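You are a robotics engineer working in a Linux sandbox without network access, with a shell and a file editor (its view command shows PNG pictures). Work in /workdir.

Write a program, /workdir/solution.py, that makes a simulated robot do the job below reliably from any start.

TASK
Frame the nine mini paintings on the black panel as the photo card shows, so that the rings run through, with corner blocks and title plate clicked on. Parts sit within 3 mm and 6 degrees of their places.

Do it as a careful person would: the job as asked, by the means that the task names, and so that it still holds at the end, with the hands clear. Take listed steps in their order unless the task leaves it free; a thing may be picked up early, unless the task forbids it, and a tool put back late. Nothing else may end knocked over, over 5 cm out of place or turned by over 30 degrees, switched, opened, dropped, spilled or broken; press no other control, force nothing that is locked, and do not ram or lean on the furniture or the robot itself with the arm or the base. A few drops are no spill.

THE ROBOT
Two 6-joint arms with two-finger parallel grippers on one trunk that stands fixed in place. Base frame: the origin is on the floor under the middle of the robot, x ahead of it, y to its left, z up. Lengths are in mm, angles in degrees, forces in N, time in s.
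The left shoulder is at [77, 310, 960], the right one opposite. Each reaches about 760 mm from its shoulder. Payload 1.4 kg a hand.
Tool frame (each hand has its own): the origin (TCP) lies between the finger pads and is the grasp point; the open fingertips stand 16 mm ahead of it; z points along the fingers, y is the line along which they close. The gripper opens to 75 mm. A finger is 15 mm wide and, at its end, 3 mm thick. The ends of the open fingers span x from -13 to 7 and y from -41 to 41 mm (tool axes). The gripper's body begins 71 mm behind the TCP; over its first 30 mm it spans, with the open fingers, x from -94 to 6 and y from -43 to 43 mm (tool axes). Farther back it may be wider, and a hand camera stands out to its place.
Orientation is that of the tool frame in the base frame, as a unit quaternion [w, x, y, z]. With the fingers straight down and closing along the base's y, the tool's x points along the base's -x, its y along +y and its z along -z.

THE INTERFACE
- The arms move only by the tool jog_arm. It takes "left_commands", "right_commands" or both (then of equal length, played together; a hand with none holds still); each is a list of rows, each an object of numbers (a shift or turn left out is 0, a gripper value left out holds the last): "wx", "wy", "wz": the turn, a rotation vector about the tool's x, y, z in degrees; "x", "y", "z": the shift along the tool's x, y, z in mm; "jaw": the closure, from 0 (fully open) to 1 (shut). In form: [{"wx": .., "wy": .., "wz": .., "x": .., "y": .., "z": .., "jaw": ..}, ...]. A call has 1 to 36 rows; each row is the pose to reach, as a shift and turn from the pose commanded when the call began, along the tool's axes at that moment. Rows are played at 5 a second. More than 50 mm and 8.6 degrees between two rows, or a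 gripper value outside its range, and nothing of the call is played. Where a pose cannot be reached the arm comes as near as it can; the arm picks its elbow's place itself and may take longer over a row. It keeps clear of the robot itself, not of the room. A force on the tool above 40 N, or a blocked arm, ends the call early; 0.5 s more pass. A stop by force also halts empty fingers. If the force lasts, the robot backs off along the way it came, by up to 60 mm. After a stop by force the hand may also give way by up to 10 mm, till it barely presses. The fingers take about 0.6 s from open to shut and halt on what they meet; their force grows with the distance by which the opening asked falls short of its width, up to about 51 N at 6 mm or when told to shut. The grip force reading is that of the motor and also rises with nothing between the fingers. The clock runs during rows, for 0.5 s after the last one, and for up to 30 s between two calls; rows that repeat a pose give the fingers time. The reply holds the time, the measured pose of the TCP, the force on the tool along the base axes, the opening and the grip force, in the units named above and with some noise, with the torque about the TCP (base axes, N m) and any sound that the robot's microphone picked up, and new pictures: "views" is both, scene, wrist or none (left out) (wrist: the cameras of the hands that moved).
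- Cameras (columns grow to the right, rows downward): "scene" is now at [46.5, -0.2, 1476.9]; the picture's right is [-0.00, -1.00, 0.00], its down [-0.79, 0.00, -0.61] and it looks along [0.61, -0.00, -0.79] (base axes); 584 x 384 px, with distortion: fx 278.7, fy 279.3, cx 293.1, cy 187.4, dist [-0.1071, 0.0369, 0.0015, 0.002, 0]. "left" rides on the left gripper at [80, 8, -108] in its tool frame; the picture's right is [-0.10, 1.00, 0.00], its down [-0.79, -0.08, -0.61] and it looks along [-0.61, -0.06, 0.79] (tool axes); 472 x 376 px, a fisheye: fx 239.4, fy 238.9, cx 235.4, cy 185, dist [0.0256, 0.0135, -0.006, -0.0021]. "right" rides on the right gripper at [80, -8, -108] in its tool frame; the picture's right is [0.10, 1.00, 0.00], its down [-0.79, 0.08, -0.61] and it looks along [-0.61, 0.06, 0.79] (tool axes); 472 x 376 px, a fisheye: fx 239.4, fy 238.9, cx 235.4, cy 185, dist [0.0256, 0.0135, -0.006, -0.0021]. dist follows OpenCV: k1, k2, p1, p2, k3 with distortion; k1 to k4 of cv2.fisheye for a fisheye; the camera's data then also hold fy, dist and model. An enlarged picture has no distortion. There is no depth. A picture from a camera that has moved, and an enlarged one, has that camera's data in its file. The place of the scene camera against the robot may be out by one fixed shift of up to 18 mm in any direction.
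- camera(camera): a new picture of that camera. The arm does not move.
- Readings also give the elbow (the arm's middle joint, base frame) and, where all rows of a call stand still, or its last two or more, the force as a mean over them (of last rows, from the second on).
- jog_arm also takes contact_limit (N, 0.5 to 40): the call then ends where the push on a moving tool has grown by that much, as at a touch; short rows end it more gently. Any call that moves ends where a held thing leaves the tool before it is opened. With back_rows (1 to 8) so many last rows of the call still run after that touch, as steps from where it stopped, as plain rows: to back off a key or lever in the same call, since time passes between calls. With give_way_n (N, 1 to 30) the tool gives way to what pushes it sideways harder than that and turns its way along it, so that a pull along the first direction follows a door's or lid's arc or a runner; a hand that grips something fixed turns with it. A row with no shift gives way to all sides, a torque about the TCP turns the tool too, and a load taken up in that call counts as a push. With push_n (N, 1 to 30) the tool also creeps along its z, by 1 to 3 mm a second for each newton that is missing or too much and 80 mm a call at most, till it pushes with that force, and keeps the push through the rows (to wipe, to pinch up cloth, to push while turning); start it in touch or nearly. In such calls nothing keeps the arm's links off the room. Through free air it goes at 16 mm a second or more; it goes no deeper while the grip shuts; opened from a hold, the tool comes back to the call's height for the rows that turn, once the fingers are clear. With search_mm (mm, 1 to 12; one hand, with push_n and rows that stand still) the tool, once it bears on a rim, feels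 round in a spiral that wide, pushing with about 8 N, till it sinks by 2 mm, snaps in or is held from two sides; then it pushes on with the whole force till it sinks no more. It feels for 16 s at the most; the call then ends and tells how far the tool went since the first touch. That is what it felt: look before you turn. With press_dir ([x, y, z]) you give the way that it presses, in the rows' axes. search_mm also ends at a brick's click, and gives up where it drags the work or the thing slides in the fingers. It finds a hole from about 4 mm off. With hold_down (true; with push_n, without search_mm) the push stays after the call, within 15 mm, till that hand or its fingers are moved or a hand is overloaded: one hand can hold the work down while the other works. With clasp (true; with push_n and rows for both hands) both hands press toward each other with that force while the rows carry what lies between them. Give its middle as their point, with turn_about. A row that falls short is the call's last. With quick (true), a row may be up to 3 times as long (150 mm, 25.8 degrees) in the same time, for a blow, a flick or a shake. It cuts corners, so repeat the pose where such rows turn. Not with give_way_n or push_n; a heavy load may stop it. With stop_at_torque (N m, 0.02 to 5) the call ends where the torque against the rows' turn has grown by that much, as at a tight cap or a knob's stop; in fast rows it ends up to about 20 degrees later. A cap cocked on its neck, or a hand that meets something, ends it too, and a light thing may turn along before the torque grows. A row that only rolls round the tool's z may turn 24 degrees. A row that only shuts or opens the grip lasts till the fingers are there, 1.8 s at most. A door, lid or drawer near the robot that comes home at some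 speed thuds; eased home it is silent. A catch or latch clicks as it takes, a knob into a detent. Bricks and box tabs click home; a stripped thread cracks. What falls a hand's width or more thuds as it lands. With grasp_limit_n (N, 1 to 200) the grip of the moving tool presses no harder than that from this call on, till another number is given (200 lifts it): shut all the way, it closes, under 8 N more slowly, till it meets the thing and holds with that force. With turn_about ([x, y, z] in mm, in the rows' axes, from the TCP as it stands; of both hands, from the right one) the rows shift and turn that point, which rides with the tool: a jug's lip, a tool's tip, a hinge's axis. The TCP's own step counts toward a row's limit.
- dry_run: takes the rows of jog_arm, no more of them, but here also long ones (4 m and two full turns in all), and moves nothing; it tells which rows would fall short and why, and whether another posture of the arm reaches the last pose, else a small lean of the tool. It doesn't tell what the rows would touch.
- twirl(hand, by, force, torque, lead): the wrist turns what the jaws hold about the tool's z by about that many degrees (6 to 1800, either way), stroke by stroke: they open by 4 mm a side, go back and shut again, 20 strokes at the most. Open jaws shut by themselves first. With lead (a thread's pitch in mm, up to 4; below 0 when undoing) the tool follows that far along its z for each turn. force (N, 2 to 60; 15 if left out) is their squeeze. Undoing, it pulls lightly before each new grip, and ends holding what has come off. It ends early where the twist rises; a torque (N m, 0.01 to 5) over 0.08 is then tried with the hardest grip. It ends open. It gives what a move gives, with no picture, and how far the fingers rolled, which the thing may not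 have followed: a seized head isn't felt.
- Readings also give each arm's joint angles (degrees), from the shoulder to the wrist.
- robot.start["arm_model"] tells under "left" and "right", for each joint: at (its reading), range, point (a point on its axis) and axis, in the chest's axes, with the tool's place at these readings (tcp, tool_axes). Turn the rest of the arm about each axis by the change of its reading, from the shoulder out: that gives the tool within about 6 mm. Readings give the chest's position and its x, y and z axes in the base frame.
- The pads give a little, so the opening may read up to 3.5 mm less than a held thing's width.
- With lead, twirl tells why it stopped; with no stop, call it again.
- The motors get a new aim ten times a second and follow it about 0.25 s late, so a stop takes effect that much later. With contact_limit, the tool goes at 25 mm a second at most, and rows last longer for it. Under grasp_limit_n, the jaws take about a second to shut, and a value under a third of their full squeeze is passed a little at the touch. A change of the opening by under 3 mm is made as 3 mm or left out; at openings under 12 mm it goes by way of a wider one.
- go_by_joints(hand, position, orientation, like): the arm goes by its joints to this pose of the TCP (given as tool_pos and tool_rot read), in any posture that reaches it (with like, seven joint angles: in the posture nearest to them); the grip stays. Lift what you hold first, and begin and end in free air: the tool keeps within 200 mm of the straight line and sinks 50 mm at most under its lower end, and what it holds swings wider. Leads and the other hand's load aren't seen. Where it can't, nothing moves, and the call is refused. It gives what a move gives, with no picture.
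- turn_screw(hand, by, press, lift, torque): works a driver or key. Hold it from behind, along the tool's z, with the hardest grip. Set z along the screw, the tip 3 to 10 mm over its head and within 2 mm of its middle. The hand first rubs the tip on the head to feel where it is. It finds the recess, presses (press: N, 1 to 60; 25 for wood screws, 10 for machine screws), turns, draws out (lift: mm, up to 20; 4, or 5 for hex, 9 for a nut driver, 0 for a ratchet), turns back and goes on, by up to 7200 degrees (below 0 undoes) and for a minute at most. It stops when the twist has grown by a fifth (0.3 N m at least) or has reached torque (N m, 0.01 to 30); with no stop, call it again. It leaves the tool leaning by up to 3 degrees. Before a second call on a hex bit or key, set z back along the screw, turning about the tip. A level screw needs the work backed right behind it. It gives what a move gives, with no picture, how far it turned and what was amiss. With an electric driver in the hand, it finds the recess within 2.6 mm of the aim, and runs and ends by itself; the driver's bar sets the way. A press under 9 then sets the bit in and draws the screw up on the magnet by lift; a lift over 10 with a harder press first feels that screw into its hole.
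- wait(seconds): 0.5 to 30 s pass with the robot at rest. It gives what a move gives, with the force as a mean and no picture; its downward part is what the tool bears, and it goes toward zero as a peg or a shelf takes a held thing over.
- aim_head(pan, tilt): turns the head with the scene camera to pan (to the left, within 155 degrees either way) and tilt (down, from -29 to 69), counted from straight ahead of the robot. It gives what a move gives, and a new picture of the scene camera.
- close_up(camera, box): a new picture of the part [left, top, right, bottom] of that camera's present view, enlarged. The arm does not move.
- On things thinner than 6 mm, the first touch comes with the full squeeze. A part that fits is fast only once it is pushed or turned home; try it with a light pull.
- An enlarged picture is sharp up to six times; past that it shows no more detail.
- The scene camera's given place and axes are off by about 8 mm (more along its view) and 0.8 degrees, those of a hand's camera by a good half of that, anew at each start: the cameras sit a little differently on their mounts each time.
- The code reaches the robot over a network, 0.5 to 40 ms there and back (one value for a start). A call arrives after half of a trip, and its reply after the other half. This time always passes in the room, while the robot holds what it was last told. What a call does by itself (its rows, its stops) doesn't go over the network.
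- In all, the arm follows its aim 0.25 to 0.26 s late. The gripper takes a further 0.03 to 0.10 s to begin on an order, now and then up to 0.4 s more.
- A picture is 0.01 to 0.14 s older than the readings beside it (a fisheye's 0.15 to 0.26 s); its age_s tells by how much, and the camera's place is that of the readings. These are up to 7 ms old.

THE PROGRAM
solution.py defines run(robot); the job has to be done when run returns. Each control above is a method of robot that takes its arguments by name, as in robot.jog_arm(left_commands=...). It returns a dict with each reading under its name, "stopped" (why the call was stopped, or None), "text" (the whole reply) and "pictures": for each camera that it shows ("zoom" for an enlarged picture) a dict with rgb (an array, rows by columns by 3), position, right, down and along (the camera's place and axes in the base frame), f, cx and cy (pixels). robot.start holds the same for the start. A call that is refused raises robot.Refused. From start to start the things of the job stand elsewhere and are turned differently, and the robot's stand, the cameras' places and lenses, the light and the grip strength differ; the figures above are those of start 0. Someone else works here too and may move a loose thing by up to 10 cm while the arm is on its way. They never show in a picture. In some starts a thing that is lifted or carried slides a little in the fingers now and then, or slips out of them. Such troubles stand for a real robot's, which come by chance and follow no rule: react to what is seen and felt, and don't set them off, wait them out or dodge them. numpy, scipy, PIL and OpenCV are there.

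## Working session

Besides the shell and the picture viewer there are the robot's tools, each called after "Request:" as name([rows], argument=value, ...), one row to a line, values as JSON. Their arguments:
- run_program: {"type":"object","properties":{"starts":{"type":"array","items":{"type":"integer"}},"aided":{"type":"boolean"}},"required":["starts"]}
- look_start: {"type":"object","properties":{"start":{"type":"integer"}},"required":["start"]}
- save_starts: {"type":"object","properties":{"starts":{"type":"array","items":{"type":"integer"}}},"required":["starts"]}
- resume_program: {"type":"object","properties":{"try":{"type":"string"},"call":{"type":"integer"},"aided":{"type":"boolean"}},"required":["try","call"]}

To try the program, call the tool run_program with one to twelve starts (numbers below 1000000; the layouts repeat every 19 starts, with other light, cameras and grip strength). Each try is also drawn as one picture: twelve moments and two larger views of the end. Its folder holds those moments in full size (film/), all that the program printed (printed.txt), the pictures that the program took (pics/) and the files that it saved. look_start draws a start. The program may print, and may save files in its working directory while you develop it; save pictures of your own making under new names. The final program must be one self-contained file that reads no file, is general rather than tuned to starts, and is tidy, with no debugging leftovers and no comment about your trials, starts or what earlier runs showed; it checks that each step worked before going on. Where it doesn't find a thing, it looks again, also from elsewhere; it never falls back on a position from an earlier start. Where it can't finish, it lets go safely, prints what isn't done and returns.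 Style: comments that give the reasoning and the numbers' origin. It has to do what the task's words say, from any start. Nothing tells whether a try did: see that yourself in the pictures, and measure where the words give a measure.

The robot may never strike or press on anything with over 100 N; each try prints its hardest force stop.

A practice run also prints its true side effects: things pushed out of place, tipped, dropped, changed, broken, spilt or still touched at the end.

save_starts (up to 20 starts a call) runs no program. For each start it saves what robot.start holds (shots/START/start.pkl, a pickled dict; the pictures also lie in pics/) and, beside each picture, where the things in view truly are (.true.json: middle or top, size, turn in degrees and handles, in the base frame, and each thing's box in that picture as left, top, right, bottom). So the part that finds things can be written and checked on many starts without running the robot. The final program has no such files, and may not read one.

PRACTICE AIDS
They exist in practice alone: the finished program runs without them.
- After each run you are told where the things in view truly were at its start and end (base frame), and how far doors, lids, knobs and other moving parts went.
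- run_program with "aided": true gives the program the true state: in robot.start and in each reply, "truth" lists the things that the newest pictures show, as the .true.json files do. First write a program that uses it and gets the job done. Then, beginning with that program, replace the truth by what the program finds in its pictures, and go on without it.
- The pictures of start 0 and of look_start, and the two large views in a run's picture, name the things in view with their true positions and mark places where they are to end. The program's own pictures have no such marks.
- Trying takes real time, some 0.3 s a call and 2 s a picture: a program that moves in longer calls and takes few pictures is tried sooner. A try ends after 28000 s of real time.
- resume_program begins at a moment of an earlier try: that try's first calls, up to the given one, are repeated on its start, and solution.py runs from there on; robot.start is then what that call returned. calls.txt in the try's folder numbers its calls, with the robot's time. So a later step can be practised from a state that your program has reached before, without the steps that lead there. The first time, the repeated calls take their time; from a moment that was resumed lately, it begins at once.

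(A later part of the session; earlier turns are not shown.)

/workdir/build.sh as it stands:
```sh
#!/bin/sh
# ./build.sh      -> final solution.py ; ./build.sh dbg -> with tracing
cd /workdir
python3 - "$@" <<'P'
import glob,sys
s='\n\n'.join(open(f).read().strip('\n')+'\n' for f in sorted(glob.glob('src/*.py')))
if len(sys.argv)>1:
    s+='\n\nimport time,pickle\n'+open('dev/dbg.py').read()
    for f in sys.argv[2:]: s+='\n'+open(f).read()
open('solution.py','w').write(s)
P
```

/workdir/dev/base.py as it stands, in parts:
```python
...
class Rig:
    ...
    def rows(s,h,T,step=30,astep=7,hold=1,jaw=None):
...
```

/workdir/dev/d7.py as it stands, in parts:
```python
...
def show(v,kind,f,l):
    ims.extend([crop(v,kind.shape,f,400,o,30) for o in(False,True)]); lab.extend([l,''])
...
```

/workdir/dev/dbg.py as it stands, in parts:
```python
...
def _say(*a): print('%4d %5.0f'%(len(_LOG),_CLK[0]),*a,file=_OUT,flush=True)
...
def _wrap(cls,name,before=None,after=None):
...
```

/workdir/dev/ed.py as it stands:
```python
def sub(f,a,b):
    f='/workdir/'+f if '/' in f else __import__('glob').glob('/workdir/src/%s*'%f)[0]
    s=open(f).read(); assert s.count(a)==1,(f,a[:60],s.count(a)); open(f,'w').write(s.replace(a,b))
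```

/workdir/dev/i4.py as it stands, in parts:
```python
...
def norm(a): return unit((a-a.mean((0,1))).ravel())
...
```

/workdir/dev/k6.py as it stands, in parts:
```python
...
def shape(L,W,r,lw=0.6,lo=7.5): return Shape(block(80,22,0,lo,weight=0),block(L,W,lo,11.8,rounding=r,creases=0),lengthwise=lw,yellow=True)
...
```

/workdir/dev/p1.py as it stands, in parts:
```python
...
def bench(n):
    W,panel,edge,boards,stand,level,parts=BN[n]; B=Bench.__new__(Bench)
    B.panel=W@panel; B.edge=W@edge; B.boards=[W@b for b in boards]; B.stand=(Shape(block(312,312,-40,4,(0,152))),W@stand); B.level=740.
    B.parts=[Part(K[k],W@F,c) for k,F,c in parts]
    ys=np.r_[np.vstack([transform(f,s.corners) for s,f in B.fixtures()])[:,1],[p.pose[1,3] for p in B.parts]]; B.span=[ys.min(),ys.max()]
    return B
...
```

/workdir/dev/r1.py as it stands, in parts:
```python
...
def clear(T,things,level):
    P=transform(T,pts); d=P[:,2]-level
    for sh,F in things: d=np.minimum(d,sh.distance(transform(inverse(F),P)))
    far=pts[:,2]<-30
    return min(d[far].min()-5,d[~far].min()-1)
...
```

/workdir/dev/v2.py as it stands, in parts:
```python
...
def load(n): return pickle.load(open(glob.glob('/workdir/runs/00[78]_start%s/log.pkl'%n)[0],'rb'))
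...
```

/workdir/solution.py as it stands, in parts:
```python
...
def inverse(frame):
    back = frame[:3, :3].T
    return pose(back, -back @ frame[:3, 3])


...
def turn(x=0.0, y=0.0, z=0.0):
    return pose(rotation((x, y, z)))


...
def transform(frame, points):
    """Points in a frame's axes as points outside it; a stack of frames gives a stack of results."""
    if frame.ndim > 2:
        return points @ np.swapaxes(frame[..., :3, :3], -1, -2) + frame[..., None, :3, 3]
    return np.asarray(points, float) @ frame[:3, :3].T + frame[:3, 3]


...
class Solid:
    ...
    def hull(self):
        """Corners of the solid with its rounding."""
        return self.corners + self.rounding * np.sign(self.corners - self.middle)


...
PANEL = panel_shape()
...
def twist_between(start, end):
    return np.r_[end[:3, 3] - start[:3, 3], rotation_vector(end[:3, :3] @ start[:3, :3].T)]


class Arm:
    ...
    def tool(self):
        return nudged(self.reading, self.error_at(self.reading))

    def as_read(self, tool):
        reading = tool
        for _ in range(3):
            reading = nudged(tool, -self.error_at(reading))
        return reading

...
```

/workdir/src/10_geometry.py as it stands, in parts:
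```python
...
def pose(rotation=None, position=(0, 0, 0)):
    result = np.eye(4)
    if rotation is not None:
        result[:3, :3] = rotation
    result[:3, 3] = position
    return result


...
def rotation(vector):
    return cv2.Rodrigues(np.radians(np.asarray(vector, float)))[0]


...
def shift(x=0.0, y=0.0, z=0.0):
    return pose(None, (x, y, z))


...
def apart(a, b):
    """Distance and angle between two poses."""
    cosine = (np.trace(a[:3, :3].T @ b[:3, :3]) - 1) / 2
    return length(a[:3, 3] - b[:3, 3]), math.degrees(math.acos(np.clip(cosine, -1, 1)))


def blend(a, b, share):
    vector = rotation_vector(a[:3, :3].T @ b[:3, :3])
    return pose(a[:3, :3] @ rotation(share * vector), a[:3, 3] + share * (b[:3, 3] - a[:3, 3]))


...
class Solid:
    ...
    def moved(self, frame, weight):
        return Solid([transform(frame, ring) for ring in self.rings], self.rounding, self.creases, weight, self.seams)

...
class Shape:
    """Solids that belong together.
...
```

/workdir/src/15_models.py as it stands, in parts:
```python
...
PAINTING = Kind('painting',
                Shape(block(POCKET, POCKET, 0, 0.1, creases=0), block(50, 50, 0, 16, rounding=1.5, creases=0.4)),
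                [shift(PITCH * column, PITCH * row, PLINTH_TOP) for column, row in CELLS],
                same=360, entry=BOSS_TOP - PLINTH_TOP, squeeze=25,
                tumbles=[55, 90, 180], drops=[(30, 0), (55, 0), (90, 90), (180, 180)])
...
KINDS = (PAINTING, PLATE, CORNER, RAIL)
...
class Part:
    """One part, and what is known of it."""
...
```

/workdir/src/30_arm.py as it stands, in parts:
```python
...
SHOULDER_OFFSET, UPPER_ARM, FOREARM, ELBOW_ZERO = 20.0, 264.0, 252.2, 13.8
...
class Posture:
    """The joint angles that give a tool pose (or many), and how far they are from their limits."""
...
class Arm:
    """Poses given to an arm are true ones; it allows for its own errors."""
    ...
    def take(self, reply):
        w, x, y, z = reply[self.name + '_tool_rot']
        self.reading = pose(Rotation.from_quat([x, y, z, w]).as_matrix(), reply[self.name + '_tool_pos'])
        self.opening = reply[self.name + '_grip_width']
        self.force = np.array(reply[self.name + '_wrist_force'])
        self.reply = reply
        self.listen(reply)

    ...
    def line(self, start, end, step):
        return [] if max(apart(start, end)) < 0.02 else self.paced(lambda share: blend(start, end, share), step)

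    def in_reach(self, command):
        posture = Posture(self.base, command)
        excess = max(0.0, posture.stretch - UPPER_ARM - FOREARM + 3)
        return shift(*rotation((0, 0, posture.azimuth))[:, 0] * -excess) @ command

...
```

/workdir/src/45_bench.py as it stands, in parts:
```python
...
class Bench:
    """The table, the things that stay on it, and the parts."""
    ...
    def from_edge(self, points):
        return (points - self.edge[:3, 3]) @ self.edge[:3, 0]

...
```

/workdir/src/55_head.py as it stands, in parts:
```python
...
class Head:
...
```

```bash
cd /workdir/dev && python3 - <<'P'
from ed import sub
sub('30','''        self.azimuth, self.pitch, self.yaw, self.roll = np.degrees(
            [azimuth, pitch, np.arcsin(np.clip(side[..., 2], -1, 1)), np.arctan2(-hinge[..., 1], hinge[..., 0])])
        flex = self.pitch - np.degrees(self.lift + bend) - ELBOW_ZERO
''','''        self.azimuth, self.bend, self.pitch, self.yaw, self.roll = np.degrees(
            [azimuth, bend, pitch, np.arcsin(np.clip(side[..., 2], -1, 1)), np.arctan2(-hinge[..., 1], hinge[..., 0])])
        flex = self.pitch - np.degrees(self.lift) - self.bend - ELBOW_ZERO
''')
sub('30','''    def jog(self, commands, opening=None, **options):
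        """Plays commanded poses, one a row. Tells whether they ran to their end."""
        before = self.reading
        # A row may step 50 mm and 8.6 degrees at the most, and a call has 36 rows.
        commands = [blend(a, b, (k + 1) / count) for a, b in zip([self.command] + commands, commands)
                    for count in [1 + int(max(np.divide(apart(a, b), (48, 8.3))))] for k in range(count)]
        for first in range(0, len(commands), 36):
''','''    def divided(self, start, end):
        """The rows for one step. A row may go 50 mm and 8.6 degrees at the most.

        A quick move with the elbow nearly straight throws the hand up to 50 mm off its way,
        which the readings do not show. So the elbow goes the slower the straighter it is:
        by a degree a row at a bend of 18 degrees, and by three at 30.
        """
        straightness = [330 / max(Posture(self.base, command).bend, 12) for command in (start, end)]
        if max(*np.divide(apart(start, end), (48, 8.3)), np.ptp(straightness)) < 1:
            return [end]
        middle = blend(start, end, 0.5)
        return self.divided(start, middle) + self.divided(middle, end)

    def jog(self, commands, opening=None, **options):
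        """Plays commanded poses, as a rule one a row. Tells whether they ran to their end."""
        before, commands = self.reading, [self.in_reach(command) for command in commands]
        commands = [row for step in zip([self.command] + commands, commands) for row in self.divided(*step)]
        for first in range(0, len(commands), 36):  # the most rows that a call may have
''')
P
cd .. && cat src/10_geometry.py src/15_models.py src/20_vision.py src/30_arm.py > solution.py && cat >> solution.py <<'P'

import time, pickle
BASE=[59.8,299.9,959.9]
def run(robot):
    arm = Arm.__new__(Arm)
    arm.robot, arm.name = robot, 'left'
    arm.base = np.array(BASE)
    arm.errors = np.zeros(len(Arm.ERROR_SPREAD)); arm.doubt = np.diag(Arm.ERROR_SPREAD ** 2); arm.snaps = 0
    arm.take(robot.start); arm.command = arm.reading.copy(); arm.load = None
    A = shift(z=70) @ arm.reading
    def watch(tag, n=5):
        out = []
        for k in range(n):
            r = robot.camera(camera='scene')
            out.append([t['centre'] for t in r['truth'] if t['name'] == 'corner block' and t['centre'][2] > 790])
            time.sleep(0.4)
        arm.take(robot.wait(seconds=0.5))
        o = np.array([x[0] for x in out if x])
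        print(tag, arm.reply['clock'], 'elbow', arm.reply['left_joint angles'][3], 'dev', (np.linalg.norm(o - o[-1], axis=1).round().tolist(), (o[0]-o[-1]).tolist(), (o[-1] - arm.reading[:3, 3]).round().tolist()) if len(o) else None)
    arm.jog(arm.line(arm.command, A, 25)); watch('A', 2)
    for st in (500, 506, 510, 513, 524):
        B = pose(A[:3, :3], (500, 63, 870))
        for _ in range(6):
            p = Posture(arm.base, B); B = shift(*rotation((0, 0, p.azimuth))[:, 0] * (st - p.stretch)) @ B
        arm.jog(arm.line(arm.command, B, 30)); watch('B%d' % st)
        arm.jog(arm.line(arm.command, blend(B, A, 0.25), 30)); watch(' part', 4)
        arm.jog(arm.line(arm.command, A, 30))
P
```

```text
(no output)
```

Request:
resume_program(try="041_start112", call=803, aided=true)

```text
start 112: the program ran to its end; ended at 1089 s after 76 calls; force stops 0; side effects: np corner is still touched; picture: runs/053_start112/film.png
truly, at the start (base frame, mm): backing panel middle [568.0, 140.0, 754.0], turned -90.0 degrees; mini painting middle [331.0, 439.0, 755.0], turned 147.0 degrees; mini painting middle [689.0, 546.0, 748.0], turned -5.0 degrees; mini painting middle [345.0, 592.0, 754.0], turned 83.0 degrees; mini painting middle [446.0, 618.0, 748.0], turned -20.0 degrees; mini painting middle [599.0, 322.0, 757.0], turned -110.0 degrees; mini painting middle [585.0, 624.0, 748.0], turned -9.0 degrees; mini painting middle [449.0, 334.0, 757.0], turned 47.0 degrees; mini painting middle [752.0, 339.0, 748.0], turned -38.0 degrees; mini painting middle [512.0, 447.0, 757.0], turned 93.0 degrees; frame rail middle [419.0, -27.0, 762.0], turned 171.0 degrees; frame rail middle [522.0, -88.0, 762.0], turned -3.0 degrees; frame rail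 middle [520.0, -138.0, 762.0], turned -3.0 degrees; frame rail middle [518.0, -188.0, 762.0], turned -3.0 degrees; corner block middle [396.0, -346.0, 757.0], turned 73.0 degrees; corner block middle [679.0, -33.0, 755.0], turned 174.0 degrees
truly, at the end (base frame, mm): backing panel middle [420.0, 141.0, 754.0], turned -89.0 degrees; mini painting middle [499.0, 207.0, 768.0], turned -89.0 degrees; mini painting middle [501.0, 142.0, 768.0], turned -89.0 degrees; mini painting middle [501.0, 79.0, 768.0], turned -89.0 degrees; mini painting middle [435.0, 205.0, 768.0], turned -89.0 degrees; mini painting middle [437.0, 142.0, 768.0], turned -89.0 degrees; mini painting middle [438.0, 77.0, 768.0], turned -89.0 degrees; mini painting middle [371.0, 205.0, 768.0], turned -89.0 degrees; mini painting middle [752.0, 339.0, 748.0], turned -38.0 degrees; mini painting middle [374.0, 77.0, 768.0], turned -89.0 degrees; frame rail middle [326.0, 140.0, 765.0], turned 91.0 degrees; frame rail middle [435.0, 253.0, 765.0], turned 1.0 degrees; frame rail middle [547.0, 143.0, 765.0], turned -89.0 degrees; frame rail middle [438.0, 30.0, 765.0], turned 1.0 degrees; corner block middle [327.0, 29.0, 770.0], turned -179.0 degrees; corner block middle [439.0, 372.0, 854.0], turned 90.0 degrees
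A 992.5 elbow 81.7 dev ([0.0, 0.0], [0.0, 0.0, 0.0], [0.0, 4.0, -21.0])
B500 999.7 elbow 41.1 dev ([0.0, 0.0, 0.0, 0.0, 0.0], [0.0, 0.0, 0.0], [-2.0, -0.0, -18.0])
 part 1004.9 elbow 65.4 dev ([0.0, 0.0, 0.0, 0.0], [0.0, 0.0, 0.0], [-1.0, -1.0, -18.0])
B506 1015.4 elbow 35.4 dev ([0.0, 0.0, 0.0, 0.0, 0.0], [0.0, 0.0, 0.0], [-3.0, -0.0, -18.0])
 part 1021.2 elbow 63.0 dev ([0.0, 0.0, 0.0, 0.0], [0.0, 0.0, 0.0], [-1.0, -1.0, -18.0])
B510 1032.8 elbow 29.8 dev ([1.0, 1.0, 0.0, 0.0, 0.0], [1.0, 0.0, 1.0], [-4.0, -0.0, -19.0])
 part 1039.5 elbow 62.3 dev ([0.0, 0.0, 0.0, 0.0], [0.0, 0.0, 0.0], [-2.0, -1.0, -18.0])
B513 1053.8 elbow 25.6 dev ([0.0, 0.0, 0.0, 0.0, 0.0], [0.0, 0.0, 0.0], [-6.0, 0.0, -19.0])
 part 1062.8 elbow 61.3 dev ([0.0, 0.0, 0.0, 0.0], [0.0, 0.0, 0.0], [-1.0, -1.0, -19.0])
B524 1077.5 elbow 20.7 dev ([0.0, 0.0, 0.0, 0.0, 0.0], [0.0, 0.0, 0.0], [-8.0, 2.0, -20.0])
 part 1086.7 elbow 56.9 dev ([0.0, 0.0, 0.0, 0.0], [0.0, 0.0, 0.0], [-2.0, -2.0, -18.0])
```

```bash
cd /workdir/dev && python3 - <<'P'
from ed import sub
sub('45','''    OVERHANG = 25   # of the panel over the table's edge: no more than its rim, which is 17 to the pegs
''','''    OVERHANG = 24   # of the panel over the table's edge: at 30 its feet, 2 mm high, drop off it
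''')
sub('45','''    def work_place(self):
''','''    def overhang(self):
        return -self.from_edge(transform(self.panel, PANEL.solids[0].hull()[:4])).min()

    def work_place(self):
''')
sub('45','''        corners = transform(self.panel, PANEL.solids[0].hull()[:4])
        inward, sideways, _ = self.edge[:3, :3].T
        pull = min(self.from_edge(corners).min() + self.OVERHANG, self.panel[0, 3] - 410)
''','''        inward, sideways, _ = self.edge[:3, :3].T
        pull = min(self.OVERHANG - self.overhang(), self.panel[0, 3] - 410)
''')
sub('60','''        hold = inverse(arm.tool()) @ bench.panel
        end = arm.as_read(station @ inverse(hold))
''','''        hold = inverse(arm.tool()) @ bench.panel
        start, end = arm.reading, arm.as_read(station @ inverse(hold))
''')
sub('60','''            for target in arm.line(arm.reading, end, 15) + [end] * 4:
                missing = twist_between(arm.reading, target)
                missing[2] = np.clip(arm.force[2] / 4, -3, 3)
''','''            for target in arm.line(start, end, 15) + [end] * 4:
                missing = twist_between(arm.reading, target)
                if bench.overhang() > bench.OVERHANG + 1 and apart(start, arm.reading)[0] < 35:
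                    missing[2] += 10  # its feet may have to be lifted back onto the table
                else:
                    missing[2] = np.clip(arm.force[2] / 4, -3, 3)
''')
P
cat > x_resume.py <<'P'
# resume harness: builds a start from the saved model and fresh pictures
_runr=run
class _R:
    def __init__(s,robot,n):
        s._r=robot; s.Refused=robot.Refused
        st=dict(robot.wait(seconds=0.5)); st['arm_model']=ARM_MODEL
        st['pictures']={c:robot.camera(camera=c)['pictures'][c] for c in('left','right')}
        s.start=st
    def __getattr__(s,n): return getattr(s._r,n)
def run(robot): _runr(_R(robot,0))
P
python3 - <<'P'
import pickle
s=pickle.load(open('/workdir/shots/17/start.pkl','rb'))
open('/workdir/dev/x_resume.py','a').write('ARM_MODEL=%r\n'%s['arm_model'])
P
cat > x_back.py <<'P'
_fl=Head.first_look
def _fl2(s):
    b=_fl(s); b.origin=shift(175,-42,0)@b.panel@turn(z=-4); b.origin[:2,3]=(b.panel[0,3]+160,b.panel[1,3]-42); b.handle=7
    for p in b.parts:
        if p.seat is not None: p.home=p.clicked=True
    _say('overhang',b.overhang()); return b
Head.first_look=_fl2
_jog=Arm.jog
def _j(s,*a,**k):
    r=_jog(s,*a,**k)
    if _SL: _say('    slide',s.reading[:3,3],'lead',s.command[:3,3]-s.reading[:3,3],'F',s.force)
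    return r
Arm.jog=_j; _SL=[]
_wrap(Hand,'slide_panel',lambda *a:_SL.append(1),lambda *a:_SL.clear())
P
cd .. && ./build.sh dbg dev/x_resume.py dev/x_back.py && python3 -c "import ast;ast.parse(open('solution.py').read())"
```

```text
(no output)
```

Request:
resume_program(try="041_start112", call=865, aided=false)

```text
start 112: the program crashed; ended at 1070 s after 26 calls; force stops 0; side effects: none; picture: runs/054_start112/film.png
truly, at the start (base frame, mm): backing panel middle [568.0, 140.0, 754.0], turned -90.0 degrees; mini painting middle [331.0, 439.0, 755.0], turned 147.0 degrees; mini painting middle [689.0, 546.0, 748.0], turned -5.0 degrees; mini painting middle [345.0, 592.0, 754.0], turned 83.0 degrees; mini painting middle [446.0, 618.0, 748.0], turned -20.0 degrees; mini painting middle [599.0, 322.0, 757.0], turned -110.0 degrees; mini painting middle [585.0, 624.0, 748.0], turned -9.0 degrees; mini painting middle [449.0, 334.0, 757.0], turned 47.0 degrees; mini painting middle [752.0, 339.0, 748.0], turned -38.0 degrees; mini painting middle [512.0, 447.0, 757.0], turned 93.0 degrees; frame rail middle [419.0, -27.0, 762.0], turned 171.0 degrees; frame rail middle [522.0, -88.0, 762.0], turned -3.0 degrees; frame rail middle [520.0, -138.0, 762.0], turned -3.0 degrees; frame rail middle [518.0, -188.0, 762.0], turned -3.0 degrees; corner block middle [396.0, -346.0, 757.0], turned 73.0 degrees; corner block middle [679.0, -33.0, 755.0], turned 174.0 degrees
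truly, at the end (base frame, mm): backing panel middle [409.0, 183.0, 753.0], turned -86.0 degrees; mini painting middle [484.0, 252.0, 768.0], turned -86.0 degrees; mini painting middle [489.0, 188.0, 768.0], turned -86.0 degrees; mini painting middle [492.0, 125.0, 768.0], turned -86.0 degrees; mini painting middle [420.0, 248.0, 767.0], turned -86.0 degrees; mini painting middle [425.0, 184.0, 767.0], turned -85.0 degrees; mini painting middle [429.0, 120.0, 767.0], turned -86.0 degrees; mini painting middle [357.0, 244.0, 767.0], turned -86.0 degrees; mini painting middle [752.0, 339.0, 748.0], turned -38.0 degrees; mini painting middle [365.0, 116.0, 767.0], turned -86.0 degrees; frame rail middle [314.0, 177.0, 763.0], turned 94.0 degrees; frame rail middle [417.0, 295.0, 764.0], turned 4.0 degrees; frame rail middle [535.0, 192.0, 765.0], turned -86.0 degrees; frame rail middle [432.0, 73.0, 764.0], turned 4.0 degrees; corner block middle [321.0, 66.0, 768.0], turned -176.0 degrees; corner block middle [543.0, 81.0, 770.0], turned 94.0 degrees
Traceback (most recent call last):
  File "solution.py", line 2900, in run
    def run(robot): _runr(_R(robot,0))
                    ~~~~~^^^^^^^^^^^^^
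  File "solution.py", line 2868, in run
    try: _run(Rec(robot))
         ~~~~^^^^^^^^^^^^
  File "solution.py", line 2772, in run
    Job(robot).run()
    ~~~~~~~~~~~~~~^^
  File "solution.py", line 2814, in f
    try: r=old(s,*a,**k); return r
           ~~~^^^^^^^^^^
  File "solution.py", line 2758, in run
    self.bench = self.head.first_look()
                 ~~~~~~~~~~~~~~~~~~~~^^
  File "solution.py", line 2905, in _fl2
    b=_fl(s); b.origin=shift(175,-42,0)@b.panel@turn(z=-4); b.origin[:2,3]=(b.panel[0,3]+160,b.panel[1,3]-42); b.handle=7
                                        ^^^^^^^
AttributeError: 'NoneType' object has no attribute 'panel'
```

```bash
cd /workdir && cat >> dev/x_back.py <<'P'
_fp=find_panel
_FULL=Shape(*PANEL.solids,*[s.moved(k.seats[i],0.4) for k in KINDS for i in range(len(k.seats)) if (k,i)!=(PAINTING,7) for s in k.shape.solids])
def find_panel(survey,shape,*a): return _fp(survey,_FULL if shape is PANEL else shape,*a)
_b0=Bench.find_parts
def _bf(s,survey,*a,**k):
    if not s.parts:
        for kind in KINDS:
            for i,f in enumerate(kind.seats):
                if (kind,i)!=(PAINTING,7):
                    p=Part(kind,s.panel@f,i if kind is PAINTING else None); p.seat=i; p.looks=5; s.parts.append(p)
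    return _b0(s,survey,*a,**k)
Bench.find_parts=_bf
P
./build.sh dbg dev/x_resume.py dev/x_back.py
```

```text
(no output)
```

Request:
resume_program(try="041_start112", call=865, aided=false)

```text
start 112: the program ran to its end; ended at 1249 s after 151 calls; force stops 0; side effects: none; picture: runs/055_start112/film.png
truly, at the start (base frame, mm): backing panel middle [568.0, 140.0, 754.0], turned -90.0 degrees; mini painting middle [331.0, 439.0, 755.0], turned 147.0 degrees; mini painting middle [689.0, 546.0, 748.0], turned -5.0 degrees; mini painting middle [345.0, 592.0, 754.0], turned 83.0 degrees; mini painting middle [446.0, 618.0, 748.0], turned -20.0 degrees; mini painting middle [599.0, 322.0, 757.0], turned -110.0 degrees; mini painting middle [585.0, 624.0, 748.0], turned -9.0 degrees; mini painting middle [449.0, 334.0, 757.0], turned 47.0 degrees; mini painting middle [752.0, 339.0, 748.0], turned -38.0 degrees; mini painting middle [512.0, 447.0, 757.0], turned 93.0 degrees; frame rail middle [419.0, -27.0, 762.0], turned 171.0 degrees; frame rail middle [522.0, -88.0, 762.0], turned -3.0 degrees; frame rail middle [520.0, -138.0, 762.0], turned -3.0 degrees; frame rail middle [518.0, -188.0, 762.0], turned -3.0 degrees; corner block middle [396.0, -346.0, 757.0], turned 73.0 degrees; corner block middle [679.0, -33.0, 755.0], turned 174.0 degrees
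truly, at the end (base frame, mm): backing panel middle [550.0, 146.0, 754.0], turned -89.0 degrees; mini painting middle [628.0, 212.0, 768.0], turned -89.0 degrees; mini painting middle [630.0, 148.0, 768.0], turned -89.0 degrees; mini painting middle [630.0, 84.0, 768.0], turned -89.0 degrees; mini painting middle [564.0, 210.0, 768.0], turned -89.0 degrees; mini painting middle [566.0, 146.0, 768.0], turned -88.0 degrees; mini painting middle [567.0, 82.0, 768.0], turned -89.0 degrees; mini painting middle [500.0, 209.0, 768.0], turned -89.0 degrees; mini painting middle [501.0, 145.0, 768.0], turned -89.0 degrees; mini painting middle [502.0, 82.0, 768.0], turned -89.0 degrees; frame rail middle [454.0, 145.0, 765.0], turned 91.0 degrees; frame rail middle [564.0, 257.0, 765.0], turned 1.0 degrees; frame rail middle [677.0, 148.0, 765.0], turned -89.0 degrees; frame rail middle [567.0, 35.0, 765.0], turned 1.0 degrees; corner block middle [456.0, 34.0, 770.0], turned -179.0 degrees; corner block middle [678.0, 37.0, 770.0], turned 91.0 degrees
Done: all parts are in place.
```

```bash
cd /workdir && cut -c1-170 runs/055_start112/trace.txt | grep -vE " load | seat " | head -70; awk '{printf "%s:%s:%s ", $1,$2,substr($4,1,3)} END{print ""}' runs/041_start104/calls.txt | grep -oE "([0-9]+:[0-9.]+:jog ){8,}"
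```

```text
  11  1061 survey 18 new ['painting 8'] panel [412.4 179.4 755.3] -86.2 edge [287.4 179.4 743.7]
  11  1061 overhang 43.19200426645719
  14  1068 mount left s0.88 n119/9 [-2.  -0.3  4.7  0.2  0.2  0.1]
  17  1072   loc panel s0.73 n623/4 arm [-11.7  -4.3   7.   -1.7  -2.4   1.1] thing [ 0.1 -0.  -0.   0.   0.  -0. ]
  20  1076   loc panel s0.71 n666/1 arm [-1.2 -1.2 -0.1  0.4 -0.3 -0.1] thing [ 0.1  0.1 -0.  -0.   0.   0. ]
  24  1082 mount right s0.87 n119/9 [-5.4 -0.7  9.1  0.   0.1  0. ]
  27  1088   loc panel s0.77 n643/4 arm [ -6.2 -12.6   4.9  -2.    1.5  -0.2] thing [ 0.  0. -0.  0. -0. -0.]
  30  1091   loc panel s0.77 n523/1 arm [-2.2  0.1  0.1  0.1 -0.   0. ] thing [ 0.2 -0.  -0.   0.   0.   0. ]
  37  1096 survey 18 new [] panel [412.3 179.4 755.3] -86.2 edge [287.4 179.4 743.7]
  37  1096 SLIDE left [412.3 179.4 755.3] to [557.9 141.2 755.3]
  38  1104     slide [361.2 184.4 809.5] lead [ 0.3 -0.9 -2. ] F [-0.4  0.4 -0.2]
  40  1104   loc panel s0.67 n895/4 arm [-0.3  0.4 -1.9 -0.4  0.7  0.1] thing [ 0. -0.  0.  0. -0. -0.]
  41  1106     slide [361.4 182.3 787.3] lead [ 0.2  1.1 -0.4] F [0.  0.4 0.4]
  43  1107   loc panel s0.65 n777/4 arm [-0.3  0.2 -0.2 -0.   0.1 -0. ] thing [ 0.1 -0.   0.   0.  -0.   0. ]
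  44  1109     slide [362.4 182.  767.2] lead [-0.7  1.2 -0.6] F [-0.8 -0.2  0.7]
  44  1109   lower short 0.8 F [-0.8 -0.2  0.7]
  45  1111     slide [362.7 182.  766.5] lead [-1.   1.2  0.1] F [-2.  -0.6  0.3]
  45  1111   shut 41.4 41.8
  46  1112     slide [364.1 180.7 771.9] lead [4.9 0.8 4.7] F [-0.7 -0.9 -9.1]
  47  1114     slide [378.  175.6 775.8] lead [11.5  1.9  5.2] F [ -1.8   0.2 -10.2]
  48  1116     slide [398.1 170.8 774.4] lead [12.5  4.4  7.1] F [ -2.5   1.5 -11.1]
  49  1117     slide [413.4 169.5 771.4] lead [12.7  4.6  7.3] F [ -1.2   0.  -11.2]
  50  1118     slide [429.2 167.8 769.5] lead [11.8  3.1  6.4] F [-4.2  0.5 -8.9]
  51  1120     slide [442.  164.4 769.1] lead [12.5  1.4  4.6] F [-7.   1.7 -4.6]
  52  1121     slide [452.4 163.1 769.3] lead [17.5 -2.4  3.2] F [-8.5  2.7 -3.4]
  53  1123     slide [469.9 158.  769.1] lead [19.5 -4.7  2.6] F [-8.6  2.8 -0.7]
  54  1124     slide [483.7 154.8 769.5] lead [22.3 -7.2  2. ] F [-3.6  0.6 -3. ]
  55  1126     slide [496.2 150.5 769.1] lead [27.1 -9.   1.6] F [-10.    2.7  -0.3]
  56  1127     slide [502.4 148.  769.2] lead [ 33.  -10.    1.5] F [-9.4  1.9  0. ]
  57  1128     slide [507.1 147.3 769.1] lead [ 34.2 -10.3   1.6] F [-9.5  2.4  1.4]
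  58  1129     slide [505.  147.3 769.6] lead [ 2.1  0.  -0.5] F [ 4.7 -2.   1.1]
  59  1131     slide [504.5 147.3 769. ] lead [2.6 0.  0.1] F [1.  0.  0.8]
  60  1132     slide [508.3 147.1 789.5] lead [-3.6  0.1  1.5] F [ 1.2 -0.6  0.3]
  67  1139 survey 18 new [] panel [553.1 141.5 755.3] -89.2 edge [287.4 179.4 743.7]
  70  1148   loc pain s0.82 n144/4 arm [-5.2 -0.1 -5.8  0.3  1.   0.1] thing [ 3.7  2.7  0.  -0.1  0.  -1. ]
  73  1151   loc pain s0.70 n137/1 arm [-0.3 -0.5  0.2 -0.2 -0.2 -0.1] thing [ 1.   0.6 -0.   0.1  0.1  0.4]
  74  1152   lower short 0.6 F [-2.4  0.2  1.6]
  83  1164 survey 18 new ['painting 8'] panel [553.2 141.6 755.3] -89.2 edge [287.4 179.4 743.7]
  86  1176   loc pain s0.81 n145/4 arm [-1.3 -0.3 -1.6 -0.3 -0.7 -0.2] thing [ 3.4  0.7  0.1  0.1  0.3 -0.9]
  89  1181   loc pain s0.82 n150/1 arm [-0.6 -0.2 -0.4 -0.1  0.  -0. ] thing [1.6 0.4 0.1 0.  0.  0.1]
  92  1183   loc pain s0.83 n150/1 arm [-0.1 -0.2 -0.2 -0.1 -0.  -0. ] thing [0.4 0.5 0.1 0.1 0.  0. ]
  95  1185   loc pain s0.80 n150/1 arm [ 0.   0.2  0.1  0.  -0.   0. ] thing [-0.1 -0.5 -0.  -0.   0.  -0.1]
  96  1187   lower short 2.5 F [-2.3 -0.9  1.1]
  97  1188   lower short -1.2 F [-0.5  0.5  0.8]
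  98  1190   shut 50 49.5
 106  1205   lower short 4.1 F [-2.4  0.6  6. ]
 111  1212   loc pain s0.81 n170/4 arm [-1.2  0.1 -0.1  0.1 -0.3  0. ] thing [ 3.3 -0.4  0.  -0.   0.1  0.5]
 114  1215   loc pain s0.80 n178/1 arm [-0.1 -0.2  0.1  0.1 -0.1  0. ] thing [ 0.3  0.5 -0.  -0.1  0.1  0.2]
 115  1216   lower short 1.1 F [ 0.  -0.2  0.4]
 116  1218   shut 50 49.6
 122  1226   loc panel s0.69 n615/1 arm [ 0.9 -0.2  0.3  0.   0.  -0.1] thing [-0.1  0.  -0.  -0.  -0.   0. ]
 125  1229   loc panel s0.68 n504/4 arm [ 0.1 -0.2  0.1  0.   0.2 -0. ] thing [-0.   0.1 -0.  -0.  -0.   0. ]
 128  1231   loc panel s0.64 n488/4 arm [ 0.3  0.7 -0.1  0.   0.1  0.1] thing [-0.1 -0.4  0.   0.  -0.  -0. ]
 131  1233   loc panel s0.66 n509/4 arm [-0.2 -0.3 -0.4  0.   0.  -0. ] thing [ 0.1  0.2  0.  -0.   0.   0. ]
 134  1236   loc panel s0.64 n491/4 arm [ 0.  -0.4 -0.1  0.  -0.  -0.1] thing [-0.   0.3  0.  -0.   0.   0. ]
 135  1237   lower short 1.6 F [-1.9  0.2 -0.1]
 137  1238   loc panel s0.73 n461/1 arm [-0.2 -0.7  0.7 -0.   0.  -0.1] thing [ 0.1  0.3 -0.  -0.  -0.   0. ]
 141  1242   loc panel s0.69 n537/1 arm [ 0.  -0.1 -0.4  0.1 -0.  -0.1] thing [-0.  0.  0. -0.  0.  0.]
 141  1242   SITS painting 8 True s0.90 n109/3 0.90[ 0.1  0.   0.9 -0.5  0.1 -0. ] 0.90[ 0.1  0.   0.9 -0.5  0.1 -0. ] 0.42[ 0.2 -1.6  1.1  0.8 -0.  -0.1]
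 148  1248 survey 18 new [] panel [553.  141.5 755.3] -89.2 edge [287.4 179.4 743.7]
 148  1248   home pa7:0.76/0.3/0.9
 148  1248 END real 254
273:321.1:jog 274:323.1:jog 275:324.1:jog 276:325.6:jog 277:327.5:jog 278:329.0:jog 279:330.4:jog 280:331.7:jog 281:332.8:jog 282:334.1:jog 283:335.1:jog 284:336.0:jog 285:336.7:jog 286:337.9:jog 287:339.2:jog 288:340.5:jog 289:344.4:jog 
787:985.4:jog 788:986.9:jog 789:987.8:jog 790:989.3:jog 791:991.3:jog 792:993.6:jog 793:996.3:jog 794:998.1:jog 795:999.4:jog 796:1003.1:jog 
809:1013.4:jog 810:1014.9:jog 811:1015.9:jog 812:1017.4:jog 813:1019.5:jog 814:1021.1:jog 815:1022.5:jog 816:1023.8:jog 817:1025.1:jog 818:1026.5:jog 819:1027.4:jog 820:1028.9:jog 821:1030.2:jog 822:1031.6:jog 823:1035.7:jog 
```

View /workdir/runs/041_start104/film.png

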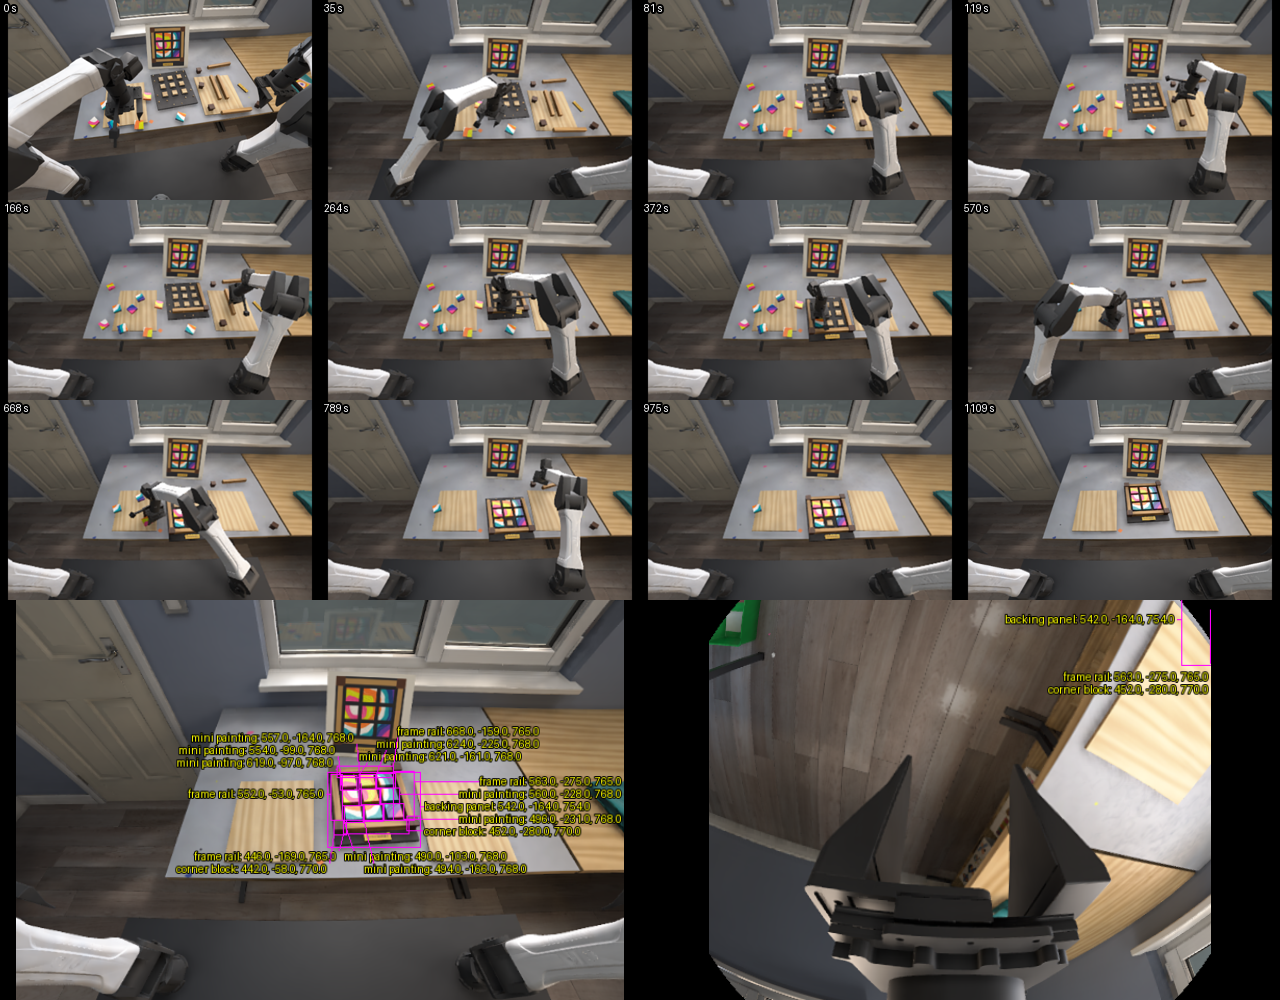

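```bash
cd /workdir && python3 - <<'P'
import pickle,glob,re,numpy as np
for d in sorted(glob.glob('runs/0[23]*')):
    if int(d[5:8])<26: continue
    try: L=pickle.load(open(d+'/log.pkl','rb'))['log']
    except Exception: continue
    T=open(d+'/trace.txt').read().split('\n'); out=[]
    for k,l in enumerate(T):
        if 'SLIDE' in l:
            h=l.split()[3]
            sh=[x for x in T[k:k+15] if 'shut' in x]
            if not sh: continue
            i=int(sh[0].split()[0]); F=[]
            while i<len(L) and L[i]['name']=='jog_arm' and h+'_commands' in L[i]['args']: F.append(np.hypot(*L[i]['reply'][h+'_wrist_force'][:2])); i+=1
            out.append(round(max(F)))
    if out: print(d[5:].replace('start',''),out,end=' ')
P
```

```text
027_42 [9] 027_51 [7] 027_54 [9] 027_55 [9] 031_51 [7] 031_53 [11] 031_56 [11] 031_62 [9] 031_64 [9] 031_76 [9] 032_61 [8, 12] 032_66 [9, 14] 032_71 [9, 11] 032_83 [9, 13] 032_95 [7, 12] 033_70 [7] 034_77 [9, 13] 034_78 [11, 12] 034_79 [11, 9] 034_82 [12, 10] 034_84 [9, 13] 034_86 [11, 9] 034_87 [8, 14] 034_88 [9] 034_91 [10, 11] 034_92 [8, 13] 034_93 [8, 11, 12] 034_94 [10, 9] 
```

```bash
cd /workdir && ls && cat build.sh && wc -l src/*.py && ls runs | tail -20
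```

```text
build.sh
dev
exp
pics
runs
shots
solution.py
src
start0
view
#!/bin/sh
# ./build.sh      -> final solution.py ; ./build.sh dbg -> with tracing
cd /workdir
python3 - "$@" <<'P'
import glob,sys
s='\n\n'.join(open(f).read().strip('\n')+'\n' for f in sorted(glob.glob('src/*.py')))
if len(sys.argv)>1:
    s+='\n\nimport time,pickle\n'+open('dev/dbg.py').read()
    for f in sys.argv[2:]: s+='\n'+open(f).read()
open('solution.py','w').write(s)
P
    11 src/00_doc.py
   260 src/10_geometry.py
   167 src/15_models.py
   246 src/20_vision.py
   307 src/30_arm.py
   109 src/40_card.py
   530 src/45_bench.py
   355 src/50_plan.py
    56 src/55_head.py
   498 src/60_hands.py
   221 src/70_job.py
  2760 total
040_start102
040_start103
041_start104
041_start107
041_start112
041_start119
042_start112
043_start112
044_start112
045_start112
046_start112
047_start112
048_start112
049_start112
050_start112
051_start112
052_start112
053_start112
054_start112
055_start112
```

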